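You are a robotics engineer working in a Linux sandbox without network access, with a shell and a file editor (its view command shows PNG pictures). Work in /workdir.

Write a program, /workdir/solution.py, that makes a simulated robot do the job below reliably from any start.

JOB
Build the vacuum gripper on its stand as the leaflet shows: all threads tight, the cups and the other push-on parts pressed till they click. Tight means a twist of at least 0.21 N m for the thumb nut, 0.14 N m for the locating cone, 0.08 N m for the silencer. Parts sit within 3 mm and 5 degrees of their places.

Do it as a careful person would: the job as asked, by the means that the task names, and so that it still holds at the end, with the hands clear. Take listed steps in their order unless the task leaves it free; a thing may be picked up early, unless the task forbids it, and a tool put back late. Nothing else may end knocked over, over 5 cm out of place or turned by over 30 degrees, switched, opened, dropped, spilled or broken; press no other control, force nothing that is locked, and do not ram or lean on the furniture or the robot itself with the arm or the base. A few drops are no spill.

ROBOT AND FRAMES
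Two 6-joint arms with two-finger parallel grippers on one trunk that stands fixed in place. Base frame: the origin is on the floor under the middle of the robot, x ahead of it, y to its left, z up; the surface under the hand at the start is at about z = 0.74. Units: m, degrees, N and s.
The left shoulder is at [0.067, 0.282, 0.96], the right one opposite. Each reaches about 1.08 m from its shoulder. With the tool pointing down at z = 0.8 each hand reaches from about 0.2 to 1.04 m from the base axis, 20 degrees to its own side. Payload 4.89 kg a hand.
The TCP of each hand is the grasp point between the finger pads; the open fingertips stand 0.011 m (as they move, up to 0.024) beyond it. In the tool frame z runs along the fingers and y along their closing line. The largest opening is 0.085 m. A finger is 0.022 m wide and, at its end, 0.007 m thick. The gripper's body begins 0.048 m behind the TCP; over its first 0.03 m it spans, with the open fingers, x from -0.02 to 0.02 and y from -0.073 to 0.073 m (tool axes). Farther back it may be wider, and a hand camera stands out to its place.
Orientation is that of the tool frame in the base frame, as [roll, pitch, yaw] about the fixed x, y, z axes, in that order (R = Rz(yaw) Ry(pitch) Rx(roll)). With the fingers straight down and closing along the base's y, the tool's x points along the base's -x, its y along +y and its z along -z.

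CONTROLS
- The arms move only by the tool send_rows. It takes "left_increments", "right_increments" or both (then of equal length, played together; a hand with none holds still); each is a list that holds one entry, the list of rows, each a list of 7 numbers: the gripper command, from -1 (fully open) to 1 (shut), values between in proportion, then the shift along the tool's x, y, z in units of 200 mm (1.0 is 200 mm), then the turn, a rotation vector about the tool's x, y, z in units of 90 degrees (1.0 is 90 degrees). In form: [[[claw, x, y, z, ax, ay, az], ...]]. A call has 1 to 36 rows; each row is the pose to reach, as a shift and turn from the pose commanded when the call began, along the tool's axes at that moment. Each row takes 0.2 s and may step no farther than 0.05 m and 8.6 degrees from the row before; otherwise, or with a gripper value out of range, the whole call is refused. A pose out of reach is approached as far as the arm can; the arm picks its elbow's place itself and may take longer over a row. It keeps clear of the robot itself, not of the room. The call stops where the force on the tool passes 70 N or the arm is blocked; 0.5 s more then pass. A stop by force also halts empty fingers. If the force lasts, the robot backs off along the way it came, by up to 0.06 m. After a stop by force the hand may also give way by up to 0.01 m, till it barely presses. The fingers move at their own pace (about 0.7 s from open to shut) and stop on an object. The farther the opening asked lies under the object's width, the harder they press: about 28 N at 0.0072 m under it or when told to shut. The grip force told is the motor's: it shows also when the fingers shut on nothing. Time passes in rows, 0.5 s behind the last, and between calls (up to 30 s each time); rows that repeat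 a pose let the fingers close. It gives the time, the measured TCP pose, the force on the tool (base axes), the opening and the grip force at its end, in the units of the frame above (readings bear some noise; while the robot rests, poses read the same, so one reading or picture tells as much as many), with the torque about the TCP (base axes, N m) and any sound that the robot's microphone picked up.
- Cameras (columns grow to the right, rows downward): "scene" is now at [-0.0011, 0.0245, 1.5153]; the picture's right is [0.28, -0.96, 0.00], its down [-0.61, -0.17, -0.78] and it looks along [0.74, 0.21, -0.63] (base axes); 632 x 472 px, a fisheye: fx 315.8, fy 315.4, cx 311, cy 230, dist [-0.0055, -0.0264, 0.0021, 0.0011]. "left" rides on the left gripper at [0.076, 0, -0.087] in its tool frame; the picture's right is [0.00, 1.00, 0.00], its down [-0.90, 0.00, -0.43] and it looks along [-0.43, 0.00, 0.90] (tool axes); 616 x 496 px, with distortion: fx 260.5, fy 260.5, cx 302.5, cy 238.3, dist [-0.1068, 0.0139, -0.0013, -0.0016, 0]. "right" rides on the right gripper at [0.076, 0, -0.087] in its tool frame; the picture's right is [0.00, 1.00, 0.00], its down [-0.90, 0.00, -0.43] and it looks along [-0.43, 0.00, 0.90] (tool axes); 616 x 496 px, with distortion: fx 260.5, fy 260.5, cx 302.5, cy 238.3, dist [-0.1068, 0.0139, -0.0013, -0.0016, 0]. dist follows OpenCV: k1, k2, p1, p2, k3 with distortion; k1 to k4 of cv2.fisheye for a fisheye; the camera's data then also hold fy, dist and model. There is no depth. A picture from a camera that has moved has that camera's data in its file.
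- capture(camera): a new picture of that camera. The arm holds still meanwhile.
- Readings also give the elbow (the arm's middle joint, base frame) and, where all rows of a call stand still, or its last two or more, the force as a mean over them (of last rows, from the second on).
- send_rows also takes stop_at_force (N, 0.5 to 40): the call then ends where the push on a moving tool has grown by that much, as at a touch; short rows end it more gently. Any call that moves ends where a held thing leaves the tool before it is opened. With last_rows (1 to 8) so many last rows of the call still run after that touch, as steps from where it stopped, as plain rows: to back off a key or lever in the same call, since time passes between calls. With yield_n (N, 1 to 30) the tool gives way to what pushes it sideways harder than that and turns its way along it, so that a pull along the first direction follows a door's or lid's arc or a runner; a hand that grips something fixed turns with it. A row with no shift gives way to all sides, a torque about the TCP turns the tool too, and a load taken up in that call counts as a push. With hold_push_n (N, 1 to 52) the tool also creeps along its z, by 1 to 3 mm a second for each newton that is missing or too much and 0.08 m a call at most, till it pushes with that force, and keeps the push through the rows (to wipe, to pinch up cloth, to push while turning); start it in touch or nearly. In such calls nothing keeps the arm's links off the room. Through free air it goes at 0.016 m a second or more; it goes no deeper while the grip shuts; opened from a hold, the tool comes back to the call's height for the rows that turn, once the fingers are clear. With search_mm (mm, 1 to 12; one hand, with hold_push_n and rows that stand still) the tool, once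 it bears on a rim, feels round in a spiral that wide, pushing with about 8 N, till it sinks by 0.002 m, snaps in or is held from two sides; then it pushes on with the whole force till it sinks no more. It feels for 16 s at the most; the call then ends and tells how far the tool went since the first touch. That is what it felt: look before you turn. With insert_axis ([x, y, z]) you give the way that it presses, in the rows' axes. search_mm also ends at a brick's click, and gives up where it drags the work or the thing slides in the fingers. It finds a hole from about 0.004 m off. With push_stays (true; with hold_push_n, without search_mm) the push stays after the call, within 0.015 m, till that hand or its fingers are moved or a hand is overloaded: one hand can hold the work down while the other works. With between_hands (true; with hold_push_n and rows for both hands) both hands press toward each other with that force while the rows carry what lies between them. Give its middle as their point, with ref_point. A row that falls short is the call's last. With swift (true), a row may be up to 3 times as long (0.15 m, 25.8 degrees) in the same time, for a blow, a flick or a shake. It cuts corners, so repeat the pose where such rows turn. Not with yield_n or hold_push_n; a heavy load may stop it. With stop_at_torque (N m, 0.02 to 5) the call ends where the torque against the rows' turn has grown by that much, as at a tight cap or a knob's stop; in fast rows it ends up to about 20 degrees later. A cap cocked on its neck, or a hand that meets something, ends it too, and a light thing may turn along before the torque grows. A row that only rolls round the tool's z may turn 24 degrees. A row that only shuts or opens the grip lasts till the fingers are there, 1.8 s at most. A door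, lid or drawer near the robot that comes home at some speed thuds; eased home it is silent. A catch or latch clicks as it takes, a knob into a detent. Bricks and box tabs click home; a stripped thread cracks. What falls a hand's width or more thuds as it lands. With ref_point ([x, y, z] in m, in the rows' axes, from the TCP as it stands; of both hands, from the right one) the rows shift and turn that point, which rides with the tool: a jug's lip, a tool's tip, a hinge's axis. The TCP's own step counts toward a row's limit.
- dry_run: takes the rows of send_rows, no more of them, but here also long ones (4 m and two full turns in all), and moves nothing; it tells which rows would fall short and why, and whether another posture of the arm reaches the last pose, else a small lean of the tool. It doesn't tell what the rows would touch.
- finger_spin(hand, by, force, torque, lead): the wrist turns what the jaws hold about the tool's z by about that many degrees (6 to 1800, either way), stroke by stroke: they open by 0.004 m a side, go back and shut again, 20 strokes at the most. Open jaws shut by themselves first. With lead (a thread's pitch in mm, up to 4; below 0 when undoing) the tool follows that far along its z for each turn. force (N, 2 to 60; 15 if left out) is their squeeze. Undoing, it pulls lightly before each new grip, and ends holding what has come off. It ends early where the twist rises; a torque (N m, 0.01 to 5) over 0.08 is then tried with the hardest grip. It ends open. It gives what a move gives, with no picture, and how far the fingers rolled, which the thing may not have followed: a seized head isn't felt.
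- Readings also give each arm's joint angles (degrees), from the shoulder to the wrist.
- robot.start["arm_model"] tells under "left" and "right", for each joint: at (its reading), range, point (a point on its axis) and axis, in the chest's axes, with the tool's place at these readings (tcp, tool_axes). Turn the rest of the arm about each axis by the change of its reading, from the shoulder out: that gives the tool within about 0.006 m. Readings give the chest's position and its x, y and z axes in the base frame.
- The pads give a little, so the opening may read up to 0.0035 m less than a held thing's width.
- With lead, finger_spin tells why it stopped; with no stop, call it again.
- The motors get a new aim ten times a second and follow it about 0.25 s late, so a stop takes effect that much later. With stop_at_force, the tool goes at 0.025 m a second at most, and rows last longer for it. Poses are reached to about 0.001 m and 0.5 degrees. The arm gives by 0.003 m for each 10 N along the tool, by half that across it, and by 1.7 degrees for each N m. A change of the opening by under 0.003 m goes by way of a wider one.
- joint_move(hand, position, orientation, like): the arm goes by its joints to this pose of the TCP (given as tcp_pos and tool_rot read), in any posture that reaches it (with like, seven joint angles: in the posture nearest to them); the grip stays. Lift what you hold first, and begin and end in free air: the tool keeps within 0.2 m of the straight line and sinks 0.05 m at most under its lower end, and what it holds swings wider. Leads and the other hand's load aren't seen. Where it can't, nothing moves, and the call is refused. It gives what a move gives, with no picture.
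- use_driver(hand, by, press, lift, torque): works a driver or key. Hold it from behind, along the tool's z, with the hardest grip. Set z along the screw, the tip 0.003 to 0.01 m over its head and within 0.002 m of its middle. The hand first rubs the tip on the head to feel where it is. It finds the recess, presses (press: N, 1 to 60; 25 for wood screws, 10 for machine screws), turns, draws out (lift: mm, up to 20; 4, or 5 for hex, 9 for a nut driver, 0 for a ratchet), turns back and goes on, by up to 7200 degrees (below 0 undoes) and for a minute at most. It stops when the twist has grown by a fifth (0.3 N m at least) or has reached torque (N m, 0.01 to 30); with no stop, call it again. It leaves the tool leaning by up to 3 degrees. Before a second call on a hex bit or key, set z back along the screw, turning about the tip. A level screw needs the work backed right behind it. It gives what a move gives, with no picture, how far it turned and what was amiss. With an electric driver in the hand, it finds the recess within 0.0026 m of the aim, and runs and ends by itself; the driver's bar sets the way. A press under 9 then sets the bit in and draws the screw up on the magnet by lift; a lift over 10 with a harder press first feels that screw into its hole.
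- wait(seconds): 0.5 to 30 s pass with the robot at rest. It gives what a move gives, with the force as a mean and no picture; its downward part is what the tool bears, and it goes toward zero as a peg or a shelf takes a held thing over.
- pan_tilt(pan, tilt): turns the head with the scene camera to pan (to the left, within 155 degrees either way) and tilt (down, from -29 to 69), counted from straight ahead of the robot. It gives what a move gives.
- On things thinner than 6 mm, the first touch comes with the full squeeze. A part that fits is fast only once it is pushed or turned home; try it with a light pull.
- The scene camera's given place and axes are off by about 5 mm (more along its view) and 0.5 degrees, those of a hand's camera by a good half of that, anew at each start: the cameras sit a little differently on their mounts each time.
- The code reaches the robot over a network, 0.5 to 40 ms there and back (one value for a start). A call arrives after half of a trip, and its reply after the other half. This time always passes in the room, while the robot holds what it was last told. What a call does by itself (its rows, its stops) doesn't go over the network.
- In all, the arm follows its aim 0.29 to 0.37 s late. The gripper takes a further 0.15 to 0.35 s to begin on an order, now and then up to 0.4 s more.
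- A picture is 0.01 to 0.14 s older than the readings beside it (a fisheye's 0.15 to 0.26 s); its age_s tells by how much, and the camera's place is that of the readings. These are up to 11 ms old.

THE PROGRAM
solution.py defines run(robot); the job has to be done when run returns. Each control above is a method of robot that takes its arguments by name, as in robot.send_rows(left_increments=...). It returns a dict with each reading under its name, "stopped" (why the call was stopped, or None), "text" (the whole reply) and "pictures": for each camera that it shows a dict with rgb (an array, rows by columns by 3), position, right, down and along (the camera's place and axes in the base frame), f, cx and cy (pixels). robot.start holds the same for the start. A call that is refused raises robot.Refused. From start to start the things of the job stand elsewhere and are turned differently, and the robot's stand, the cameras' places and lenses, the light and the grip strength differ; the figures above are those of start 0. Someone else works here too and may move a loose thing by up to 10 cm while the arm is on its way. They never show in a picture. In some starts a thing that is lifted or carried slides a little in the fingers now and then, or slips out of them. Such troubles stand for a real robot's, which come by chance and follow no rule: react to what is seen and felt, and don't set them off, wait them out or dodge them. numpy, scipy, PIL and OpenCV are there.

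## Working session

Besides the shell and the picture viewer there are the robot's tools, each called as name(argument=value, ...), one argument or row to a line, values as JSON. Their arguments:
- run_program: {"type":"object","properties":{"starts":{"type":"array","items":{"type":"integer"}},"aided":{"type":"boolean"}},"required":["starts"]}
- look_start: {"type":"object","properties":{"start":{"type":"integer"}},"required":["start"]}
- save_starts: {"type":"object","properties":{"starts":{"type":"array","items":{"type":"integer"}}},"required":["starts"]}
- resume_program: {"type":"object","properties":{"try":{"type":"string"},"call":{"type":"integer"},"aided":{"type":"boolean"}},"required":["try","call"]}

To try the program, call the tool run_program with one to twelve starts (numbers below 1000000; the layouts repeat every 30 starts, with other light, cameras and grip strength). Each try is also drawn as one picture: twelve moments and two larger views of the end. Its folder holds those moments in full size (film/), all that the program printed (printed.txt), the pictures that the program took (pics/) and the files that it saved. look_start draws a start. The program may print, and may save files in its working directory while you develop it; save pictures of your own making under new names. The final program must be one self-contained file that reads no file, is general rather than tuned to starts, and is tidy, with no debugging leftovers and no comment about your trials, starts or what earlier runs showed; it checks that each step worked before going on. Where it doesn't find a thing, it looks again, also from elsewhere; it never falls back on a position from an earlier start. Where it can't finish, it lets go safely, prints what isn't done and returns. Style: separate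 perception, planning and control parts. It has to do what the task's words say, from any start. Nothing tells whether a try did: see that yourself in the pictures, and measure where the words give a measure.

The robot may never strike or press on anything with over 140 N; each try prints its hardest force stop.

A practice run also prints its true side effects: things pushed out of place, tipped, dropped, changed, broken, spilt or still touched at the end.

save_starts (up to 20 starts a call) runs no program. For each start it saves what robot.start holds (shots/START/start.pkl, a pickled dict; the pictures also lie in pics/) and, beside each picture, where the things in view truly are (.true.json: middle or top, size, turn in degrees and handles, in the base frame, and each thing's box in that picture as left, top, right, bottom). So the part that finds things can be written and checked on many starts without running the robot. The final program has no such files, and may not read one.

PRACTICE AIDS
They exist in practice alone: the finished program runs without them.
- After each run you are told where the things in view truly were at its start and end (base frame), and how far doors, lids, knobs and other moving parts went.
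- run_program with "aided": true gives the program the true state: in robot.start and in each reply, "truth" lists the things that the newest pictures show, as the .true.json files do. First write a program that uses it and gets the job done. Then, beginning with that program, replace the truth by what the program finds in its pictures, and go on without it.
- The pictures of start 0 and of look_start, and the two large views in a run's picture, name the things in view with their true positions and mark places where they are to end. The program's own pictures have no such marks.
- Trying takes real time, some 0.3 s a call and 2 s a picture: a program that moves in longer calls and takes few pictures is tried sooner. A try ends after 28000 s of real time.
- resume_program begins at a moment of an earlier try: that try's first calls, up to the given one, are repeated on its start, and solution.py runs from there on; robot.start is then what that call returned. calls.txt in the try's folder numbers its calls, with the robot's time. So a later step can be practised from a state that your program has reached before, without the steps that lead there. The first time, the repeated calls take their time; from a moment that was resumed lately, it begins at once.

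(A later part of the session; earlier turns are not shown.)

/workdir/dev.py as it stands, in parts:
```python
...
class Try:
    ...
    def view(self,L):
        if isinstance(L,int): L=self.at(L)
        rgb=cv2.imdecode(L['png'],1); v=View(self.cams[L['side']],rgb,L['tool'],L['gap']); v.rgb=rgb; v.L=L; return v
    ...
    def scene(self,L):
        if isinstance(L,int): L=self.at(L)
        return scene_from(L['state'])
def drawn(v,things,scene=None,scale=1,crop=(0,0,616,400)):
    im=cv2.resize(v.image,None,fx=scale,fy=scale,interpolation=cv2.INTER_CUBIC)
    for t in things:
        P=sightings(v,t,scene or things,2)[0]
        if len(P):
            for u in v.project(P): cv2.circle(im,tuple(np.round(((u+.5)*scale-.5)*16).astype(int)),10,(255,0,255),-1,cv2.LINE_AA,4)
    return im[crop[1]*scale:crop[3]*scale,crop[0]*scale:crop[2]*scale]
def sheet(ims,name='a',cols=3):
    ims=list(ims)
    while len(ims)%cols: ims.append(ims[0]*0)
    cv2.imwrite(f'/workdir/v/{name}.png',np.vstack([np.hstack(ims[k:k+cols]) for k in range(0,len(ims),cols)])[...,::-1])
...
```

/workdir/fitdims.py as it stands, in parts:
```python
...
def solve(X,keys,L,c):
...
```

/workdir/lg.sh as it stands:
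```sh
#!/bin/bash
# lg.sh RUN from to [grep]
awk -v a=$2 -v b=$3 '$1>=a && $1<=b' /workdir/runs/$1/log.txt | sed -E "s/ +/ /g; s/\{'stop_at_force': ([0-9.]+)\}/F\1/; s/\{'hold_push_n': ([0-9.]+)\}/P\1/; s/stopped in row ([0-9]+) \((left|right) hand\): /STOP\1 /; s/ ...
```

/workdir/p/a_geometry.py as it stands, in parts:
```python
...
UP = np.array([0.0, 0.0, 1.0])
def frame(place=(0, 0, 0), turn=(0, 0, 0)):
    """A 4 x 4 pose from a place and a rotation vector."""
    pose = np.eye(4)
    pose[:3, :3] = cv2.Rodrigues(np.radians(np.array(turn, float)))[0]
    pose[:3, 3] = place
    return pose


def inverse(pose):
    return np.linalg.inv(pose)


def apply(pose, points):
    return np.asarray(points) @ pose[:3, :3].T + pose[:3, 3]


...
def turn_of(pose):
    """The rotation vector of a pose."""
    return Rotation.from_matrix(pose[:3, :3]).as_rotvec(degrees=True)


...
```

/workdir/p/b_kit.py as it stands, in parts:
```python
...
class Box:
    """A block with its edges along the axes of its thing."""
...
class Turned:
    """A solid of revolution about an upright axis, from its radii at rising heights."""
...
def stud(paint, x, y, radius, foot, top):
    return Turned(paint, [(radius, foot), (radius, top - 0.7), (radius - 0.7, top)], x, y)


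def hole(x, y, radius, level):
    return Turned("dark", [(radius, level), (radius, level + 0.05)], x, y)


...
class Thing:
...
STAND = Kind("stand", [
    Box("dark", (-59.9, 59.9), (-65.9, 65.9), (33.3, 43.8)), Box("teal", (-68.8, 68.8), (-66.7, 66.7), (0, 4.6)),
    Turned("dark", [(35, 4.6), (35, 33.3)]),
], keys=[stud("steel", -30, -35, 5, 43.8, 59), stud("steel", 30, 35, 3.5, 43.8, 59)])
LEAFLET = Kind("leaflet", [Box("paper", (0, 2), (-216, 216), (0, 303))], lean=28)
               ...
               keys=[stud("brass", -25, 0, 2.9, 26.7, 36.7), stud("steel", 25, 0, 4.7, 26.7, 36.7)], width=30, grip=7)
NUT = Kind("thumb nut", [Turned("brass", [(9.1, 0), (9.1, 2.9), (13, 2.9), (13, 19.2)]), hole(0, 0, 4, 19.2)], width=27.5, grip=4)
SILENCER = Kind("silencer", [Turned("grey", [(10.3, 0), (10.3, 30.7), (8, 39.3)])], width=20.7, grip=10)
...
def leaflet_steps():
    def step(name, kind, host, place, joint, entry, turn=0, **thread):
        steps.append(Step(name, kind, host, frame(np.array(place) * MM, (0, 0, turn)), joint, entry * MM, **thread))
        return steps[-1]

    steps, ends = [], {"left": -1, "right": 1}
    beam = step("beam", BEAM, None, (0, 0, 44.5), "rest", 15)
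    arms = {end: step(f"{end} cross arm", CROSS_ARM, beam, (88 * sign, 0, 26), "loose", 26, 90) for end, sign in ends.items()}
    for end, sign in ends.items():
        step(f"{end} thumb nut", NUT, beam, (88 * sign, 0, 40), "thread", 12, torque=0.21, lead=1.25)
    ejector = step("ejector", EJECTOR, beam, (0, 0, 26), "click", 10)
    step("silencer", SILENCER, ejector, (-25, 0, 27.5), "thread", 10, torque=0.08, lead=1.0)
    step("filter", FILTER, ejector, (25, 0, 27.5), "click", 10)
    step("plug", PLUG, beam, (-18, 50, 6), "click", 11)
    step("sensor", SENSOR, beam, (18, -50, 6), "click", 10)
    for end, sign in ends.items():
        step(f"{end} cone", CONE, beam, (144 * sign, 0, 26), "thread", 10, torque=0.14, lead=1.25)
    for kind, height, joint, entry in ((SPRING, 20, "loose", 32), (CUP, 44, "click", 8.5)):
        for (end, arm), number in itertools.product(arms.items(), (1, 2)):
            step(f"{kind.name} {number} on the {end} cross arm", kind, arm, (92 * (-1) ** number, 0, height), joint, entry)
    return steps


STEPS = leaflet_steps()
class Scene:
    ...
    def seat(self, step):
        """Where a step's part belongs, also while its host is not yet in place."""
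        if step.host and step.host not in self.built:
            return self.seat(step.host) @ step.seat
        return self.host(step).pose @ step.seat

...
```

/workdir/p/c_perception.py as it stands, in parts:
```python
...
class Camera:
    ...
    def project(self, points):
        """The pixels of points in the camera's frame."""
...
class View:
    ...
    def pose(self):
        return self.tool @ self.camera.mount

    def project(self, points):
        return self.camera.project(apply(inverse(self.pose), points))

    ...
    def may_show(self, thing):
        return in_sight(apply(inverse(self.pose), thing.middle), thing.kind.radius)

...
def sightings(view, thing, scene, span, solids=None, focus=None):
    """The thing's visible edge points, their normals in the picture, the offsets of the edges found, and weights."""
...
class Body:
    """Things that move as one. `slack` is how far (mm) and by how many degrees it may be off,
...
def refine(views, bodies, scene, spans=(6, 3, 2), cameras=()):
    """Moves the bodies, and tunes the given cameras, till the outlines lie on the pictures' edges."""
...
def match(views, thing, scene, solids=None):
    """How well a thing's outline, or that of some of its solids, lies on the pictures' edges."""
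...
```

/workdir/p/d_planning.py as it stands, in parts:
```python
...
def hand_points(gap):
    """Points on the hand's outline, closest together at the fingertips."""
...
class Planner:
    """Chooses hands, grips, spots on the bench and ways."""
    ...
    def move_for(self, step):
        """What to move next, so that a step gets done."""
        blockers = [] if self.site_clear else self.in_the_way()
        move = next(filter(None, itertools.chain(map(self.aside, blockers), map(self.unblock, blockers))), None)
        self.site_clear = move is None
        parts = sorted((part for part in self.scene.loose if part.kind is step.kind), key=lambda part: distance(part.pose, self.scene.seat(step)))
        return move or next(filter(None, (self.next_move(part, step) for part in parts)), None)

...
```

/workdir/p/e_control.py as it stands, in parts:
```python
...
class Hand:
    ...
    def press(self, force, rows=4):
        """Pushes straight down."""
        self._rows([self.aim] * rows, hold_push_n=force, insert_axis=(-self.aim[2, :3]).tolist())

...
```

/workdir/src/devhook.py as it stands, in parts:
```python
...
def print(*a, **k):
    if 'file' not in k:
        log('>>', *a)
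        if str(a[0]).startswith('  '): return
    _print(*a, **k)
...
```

```bash
cd /workdir
cat > t6.py <<'E'
# residuals of horizontal edges per kind and height (mm in z, and radial), jointly over many views, cameras and xy free
from dev import *
import collections
acc=collections.defaultdict(list)
def collect(views,things,scene):
    for t in things:
        for v in views:
            if not v.may_show(t) or np.linalg.norm(v.pose[:3,3]-t.middle)>.27: continue
            for si,s in enumerate(t.kind.solids):
                P,N,O,W=sightings(v,t,scene,3,[s])
                if not len(P): continue
                px=v.project(P); loc=apply(inverse(t.pose),P)
                sl=lambda d:((v.project(P+1e-4*d)-px)*N).sum(1)*10
                if isinstance(s,Turned): out=(loc-s.axis)*(1,1,0); out/=np.linalg.norm(out,axis=1)[:,None]; levels=s.profile[:,1]
                else:
                    out=(np.isclose(loc,s.high)*1.-np.isclose(loc,s.low))*(1,1,0); levels=np.array([s.low[2],s.high[2]])
                r=sl(out@t.pose[:3,:3].T); z=sl(UP)
                for k in range(len(P)):
                    lv=levels[abs(levels-loc[k,2]).argmin()]; on=abs(lv-loc[k,2])<1e-6
                    if W[k]>.1: acc[t.kind.name,s.paint,round(lv*1000,1) if on else -1].append((z[k] if on else 0,r[k],O[k],W[k]))
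for run in sys.argv[1:]:
    T=Try(run); L=T.looks; n=next(i for i,l in enumerate(L) if l['tag']!='survey')
    views=[T.view(l) for l in L[:n]]; sc=T.scene(L[n]); cams=list(T.cams.values())
    refine(views,[Body([t],(1,1,0,0,0,1)) for t in [sc.stand,*sc.loose]],sc.things,(4,3,2),cams)
    for s,c in T.cams.items(): d=inverse(c.first)@c.mount; print(run,s,d[:3,3]*1000,turn_of(d))
    collect(views,[sc.stand,*sc.loose],sc.things)
    for l in L[n:]:
        if l['tag']=='take':
            v=T.view(l); sc=T.scene(l); near=[t for t in sc.loose if v.may_show(t) and np.linalg.norm(v.pose[:3,3]-t.middle)<.22]
            if near: refine([v],[Body([t],(1,1,0,0,0,1)) for t in near],sc.things,(3,2)); collect([v],near,sc.things)
last=None
for key in sorted(acc):
    A=np.array(acc[key]); x=np.zeros(2)
    if len(A)<60: continue
    for tol in (2,1,.6,.5,.5):
        w=A[:,3]/(1+((A[:,2]-A[:,:2]@x)/tol)**2)**1.5; x=np.linalg.solve((A[:,:2].T*w)@A[:,:2]+np.eye(2)*.5,(A[:,:2].T*w)@A[:,2])
    if key[0]!=last: print('\n'+key[0],end=': ')
    last=key[0]; print('%s@%g z%+.1f r%+.1f (%d,%.1f)'%(key[1],key[2],*x,len(A),np.mean(abs(A[:,2]-A[:,:2]@x)<.7)),end=' | ')
E
python t6.py 020_start60 020_start62 020_start65 020_start67
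```

```text
020_start60 left [ 2.69 -1.21  2.76] [ 0.33 -0.12 -0.24]
020_start60 right [-0.67 -2.55 -0.28] [ 0.24  0.09 -0.03]
020_start62 left [-2.59 -0.59 -0.26] [ 0.02 -0.01  0.08]
020_start62 right [ 0.95 -0.85 -0.84] [-0.27 -0.1   0.02]
020_start65 left [ 0.47 -1.03 -0.58] [-0.25 -0.04  0.01]
020_start65 right [-1.5  -0.01 -0.98] [ 0.01 -0.02  0.11]
020_start67 left [-1.46 -2.54  0.41] [-0.28  0.04  0.15]
020_start67 right [-4.58 -1.47 -6.85] [-0.26  0.08 -0.01]

beam: bar@5.6 z+1.0 r-0.0 (257,0.6) | bar@25.3 z-1.3 r+0.1 (1455,0.7) | brass@-1 z+0.0 r+0.1 (98,0.8) | brass@5.6 z-0.1 r-0.1 (64,1.0) | brass@15.9 z-0.3 r+0.1 (69,0.8) | dark@-1 z+0.0 r+0.3 (144,0.9) | dark@5.6 z-0.4 r+0.0 (294,1.0) | dark@25.3 z+0.6 r+0.4 (331,0.9) | dark@33.6 z-0.5 r+0.2 (661,0.6) | orange@0 z+1.3 r-0.7 (190,0.8) | orange@5.6 z+0.0 r+0.0 (820,1.0) | steel@-1 z+0.0 r+0.0 (935,0.6) | steel@5.6 z+0.1 r-0.0 (64,0.8) | steel@15.9 z+1.5 r-1.2 (70,0.8) | steel@25.3 z+0.4 r+0.0 (309,0.9) | steel@34.6 z-0.8 r+0.0 (132,1.0) | steel@50.4 z-0.1 r+0.0 (98,0.9) | 
cone: white@-1 z+0.0 r+0.0 (1238,1.0) | white@0 z-0.2 r-0.2 (327,0.9) | white@49.7 z-0.1 r+0.1 (171,0.9) | 
cross arm: blue@0 z+0.1 r+0.2 (372,0.9) | blue@13.3 z+0.1 r-0.0 (1690,0.9) | brass@-1 z+0.0 r+0.1 (320,0.8) | brass@13.3 z-0.3 r-0.2 (331,0.6) | brass@18 z+1.9 r+0.1 (339,0.6) | brass@42.7 z+0.6 r-0.1 (114,0.9) | brass@50.9 z+0.2 r-0.1 (118,0.9) | dark@13.3 z+0.2 r+0.1 (94,1.0) | dark@13.4 z-0.6 r+0.0 (100,1.0) | steel@-1 z+0.0 r+0.1 (656,0.9) | steel@18 z-1.5 r-0.2 (195,0.6) | steel@42.7 z-0.3 r-0.0 (210,0.6) | 
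cup: dark@-1 z+0.0 r+0.1 (112,0.9) | dark@0 z+0.7 r+0.4 (209,1.0) | dark@15.2 z+0.1 r+0.1 (916,0.8) | dark@28.5 z+0.3 r+0.1 (1209,0.8) | dark@29.5 z-0.1 r+0.1 (1705,1.0) | 
ejector: brass@-1 z+0.0 r+0.0 (76,0.3) | red@-1 z+0.0 r+0.0 (120,0.8) | red@0 z-0.5 r+0.1 (95,0.9) | red@26.7 z-0.0 r+0.2 (431,0.9) | steel@-1 z+0.0 r+0.2 (72,0.6) | 
filter: green@-1 z+0.0 r+0.0 (74,0.9) | green@28.7 z-0.5 r+0.2 (84,0.6) | 
plug: brass@-1 z+0.0 r+0.1 (388,0.8) | brass@0 z+0.2 r+0.1 (173,0.9) | brass@29.2 z+0.4 r+0.2 (86,0.9) | brass@38.9 z-0.8 r-0.0 (64,0.5) | brass@41.9 z-0.3 r+0.1 (83,0.8) | 
sensor: dark@55 z+0.4 r+0.3 (336,1.0) | yellow@-1 z+0.0 r+0.0 (912,1.0) | yellow@0 z-0.2 r-0.1 (217,0.9) | yellow@53 z-0.8 r+0.3 (251,0.6) | 
silencer: grey@-1 z+0.0 r-0.1 (170,0.6) | grey@0 z-0.2 r-0.2 (93,1.0) | 
spring: coil@-1 z+0.0 r-0.2 (2120,0.6) | coil@0 z+0.8 r+0.1 (1037,0.6) | coil@23 z-0.8 r-0.0 (1207,0.7) | 
stand: dark@-1 z+0.0 r-0.2 (149,0.8) | dark@33.3 z-1.0 r-0.0 (1157,0.8) | dark@43.8 z-0.5 r+0.2 (5193,0.9) | steel@-1 z+0.0 r-0.7 (1072,0.2) | steel@43.8 z+0.7 r-0.2 (466,0.9) | steel@58.3 z+1.1 r-1.5 (562,0.8) | teal@0 z-7.7 r+0.1 (845,0.5) | teal@4.6 z-0.0 r+0.1 (2146,0.7) | 
thumb nut: brass@-1 z+0.0 r+0.1 (185,0.3) | brass@2.9 z+2.9 r+0.3 (209,0.9) | brass@19.2 z-0.3 r+0.2 (217,0.8) | dark@19.2 z-0.3 r+0.2 (128,1.0) | 
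```

```bash
cd /workdir; cat >> dev.py <<'E'
def around(v,point,half=60,scale=3,things=(),scene=None):
    u=v.project(np.array(point)); x,y=int(np.clip(u[0],half,616-half)),int(np.clip(u[1],half,496-half))
    return drawn(v,things,scene,scale,(x-half,y-half,x+half,y+half))
E
python - <<'E'
from dev import *
T=Try('020_start60'); L=T.looks; n=next(i for i,l in enumerate(L) if l['tag']!='survey'); sc=T.scene(L[n])
ims=[]
for l in (L[n-1],L[n-3]):
    v=T.view(l)
    for k in STAND.keys: ims.append(around(v,apply(sc.stand.pose,(k.low+k.high)/2),30,5,[sc.stand] if l is L[n-1] else []))
for l in L:
    if l['tag']=='inspect' and l['step'] in (3,6,12,13):
        v=T.view(l); s=T.scene(l); ims.append(around(v,s.seat(STEPS[l['step']])[:3,3]+.01*UP,75,2))
sheet(ims,'a',4)
E
./lg.sh 020_start60 96 112
```

```text
 96 197.2 . r 2 [736.7 256.7 793.1] f [0.7 0.1 -0.3] mz 0.02 g 37.1 
 98 198.2 STEP beam cpu 74
 98 198.2 take spring [809. -95. 740.] tilt 0 'right' 0 False False) cost 4.7 to [ 840. -280. 740.]
 99 223.2 . r 15 [809.5 -95.8 843.9] f [-0.4 0.0 0.0] mz -0.01 g 27.0 
 102 225.6 . r 2 [808.5 -96.2 795.9] f [0.7 0.3 -0.1] mz 0.06 g 27.0 
 103 227.5 . r 6 F4 [809. -94.8 769.3] f [0.2 0.1 0.1] mz 0.02 g 27.0 
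 103 227.5 close moved [-0.3 -0.1 -0. ] tb [ 0.5 -0.5] foot -0 yaw 6.0/28.7 tilt 0
 104 228.8 . r 1 [808.9 -94.8 769.3] f [0.6 0.1 -0.2] mz 0.01 g 0.0 
 105 230.0 . r 1 [808.9 -94.8 769.2] f [0.1 0.0 0.0] mz 0.01 g 26.2 
 105 230.0 >> Taking stock again because the fingers did not close on the spring as they should.
 105 230.0 let_go
 106 232.7 . r 10 [806.5 -94.1 950. ] f [0.1 0.0 0.0] mz -0.03 g 26.2 
 106 232.7 survey
 107 236.9 . r 17 [ 449.7 -598.8 1052.2] f [-0.4 -0.2 -0.5] mz 0.02 g 26.2 
 108 239.7 . l 10 [762.1 551.6 970.1] f [-1.0 -0.3 0.2] mz -0.01 g 85.2 
 111 243.1 . l 7 [760.7 329.7 969.8] f [0.0 -0.3 0.7] mz -0.01 g 85.2 
```

View /workdir/v/a.png

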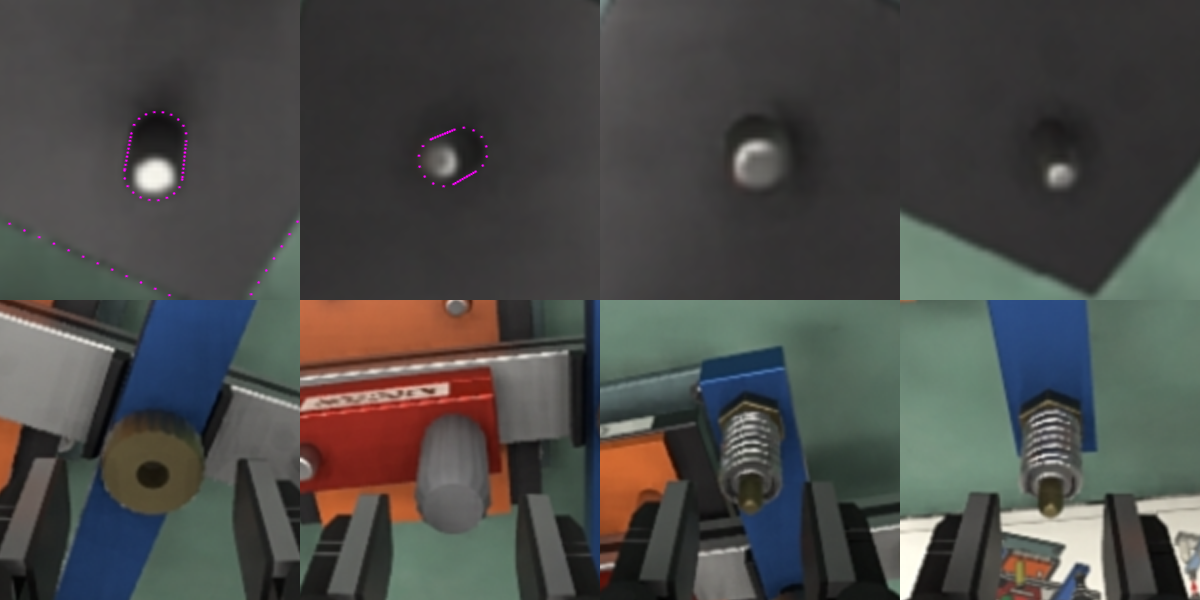

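```bash
cd /workdir; python - <<'E'
s=open('p/b_kit.py').read()
def rep(a,b):
    global s
    assert a in s,a
    s=s.replace(a,b)
rep('''    Box("dark", (-59.9, 59.9), (-65.9, 65.9), (33.3, 43.8)), Box("teal", (-68.8, 68.8), (-66.7, 66.7), (0, 4.6)),
    Turned("dark", [(35, 4.6), (35, 33.3)]),
], keys=[stud("steel", -30, -35, 5, 43.8, 59), stud("steel", 30, 35, 3.5, 43.8, 59)])''',
'''    Box("dark", (-60, 60), (-66, 66), (32.5, 43.5)), Box("teal", (-68.8, 68.8), (-66.7, 66.7), (0, 4.6)),
    Turned("dark", [(35, 4.6), (35, 32.5)]), Turned("steel", [(5, 43.5), (5, 57)], -30, -35), Turned("steel", [(3.5, 43.5), (3.5, 57)], 30, 35),
], keys=[Turned("steel", [(3.6, 57), (3.6, 59.3)], -30, -35), Turned("steel", [(2.1, 57), (2.1, 59.3)], 30, 35)])''')
rep('Turned("brass", [(9.1, 0), (9.1, 2.9), (13, 2.9), (13, 19.2)]), hole(0, 0, 4, 19.2)','Turned("brass", [(9.1, 0), (9.1, 5.5), (13.2, 5.5), (13.2, 19)]), hole(0, 0, 4.2, 19)')
rep('(0, 0, 44.5)','(0, 0, 45)')
open('p/b_kit.py','w').write(s)
E
python t6.py 020_start60 020_start62 020_start65 020_start67 | grep -E '^(thumb|stand)'; python - <<'E'
from dev import *
import cProfile,pstats
T=Try('020_start67'); sc=T.scene(70); pl=Planner(T.arms,sc)
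print(len(hand_points(.03)))
cProfile.run('pl.move_for(STEPS[0])','/tmp/prof'); pstats.Stats('/tmp/prof').sort_stats('tottime').print_stats(6)
for run in ('020_start60','020_start62','020_start65','020_start67'):
    T=Try(run); L=T.looks; n=next(i for i,l in enumerate(L) if l['tag']!='survey'); views=[T.view(l) for l in L[:n]]; sc=T.scene(L[n])
    print([round(match(views,t,[t],STAND.keys),2) for t in [Thing(STAND,sc.stand.pose@frame(turn=(0,0,a))) for a in (0,90,180,270)]])
E
```

```text
stand: dark@-1 z+0.0 r-0.2 (150,0.9) | dark@32.5 z-1.0 r-0.1 (1186,0.8) | dark@43.5 z-0.3 r+0.2 (5323,0.9) | steel@-1 z+0.0 r-0.1 (1196,0.6) | steel@43.5 z+0.9 r-0.2 (467,0.9) | steel@57 z-0.1 r-0.6 (962,0.6) | steel@59.3 z+0.1 r-0.1 (426,0.9) | teal@0 z-7.9 r+0.1 (845,0.5) | teal@4.6 z-0.1 r+0.1 (2093,0.7) | 
thumb nut: brass@-1 z+0.0 r+0.1 (153,0.3) | brass@5.5 z+0.8 r+0.2 (205,1.0) | brass@19 z-0.5 r+0.2 (217,0.8) | dark@19 z-0.1 r+0.0 (128,1.0) | 
2479
Mon Dec 21 20:11:41 2026    /tmp/prof

         2014471 function calls (2014028 primitive calls) in 25.557 seconds

   Ordered by: internal time
   List reduced from 209 to 6 due to restriction <6>

   ncalls  tottime  percall  cumtime  percall filename:lineno(function)
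     8917    5.461    0.001   12.944    0.001 /tmp/lib_4309.py:941(overlap)
    28227    4.170    0.000    6.384    0.000 /tmp/lib_4309.py:939(<genexpr>)
     1499    2.968    0.002    2.970    0.002 /tmp/lib_4309.py:42(apply_each)
     4378    2.078    0.000    2.411    0.001 /tmp/lib_4309.py:239(depth)
       40    1.497    0.037   23.207    0.580 /tmp/lib_4309.py:1070(ways)


[np.float64(0.65), np.float64(0.0), np.float64(0.13), np.float64(0.0)]
[np.float64(0.67), np.float64(0.0), np.float64(0.11), np.float64(0.0)]
[np.float64(0.7), np.float64(0.0), np.float64(0.11), np.float64(0.0)]
[np.float64(0.67), np.float64(0.0), np.float64(0.11), np.float64(0.0)]
```

```bash
cd /workdir; ls; wc -l p/*.py; ls runs | tail -20
```

```text
build.py
dev.py
dims.pkl
fitdims.py
learn.py
lg.sh
lib_.py
o1.txt
o2.txt
old
p
paints.txt
pics
runs
shots
show.py
showsurvey.py
solution.py
src
start0
t1.py
t2.py
t3.py
t4.py
t5.py
t6.py
t9.py
v
  165 p/a_geometry.py
  308 p/b_kit.py
  418 p/c_perception.py
  312 p/d_planning.py
  134 p/e_control.py
  280 p/f_job.py
 1617 total
017_start5
017_start6
017_start7
017_start8
017_start9
018_start1
019_start32
019_start33
019_start35
019_start37
019_start40
019_start43
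019_start46
019_start49
019_start52
019_start57
020_start60
020_start62
020_start65
020_start67
```

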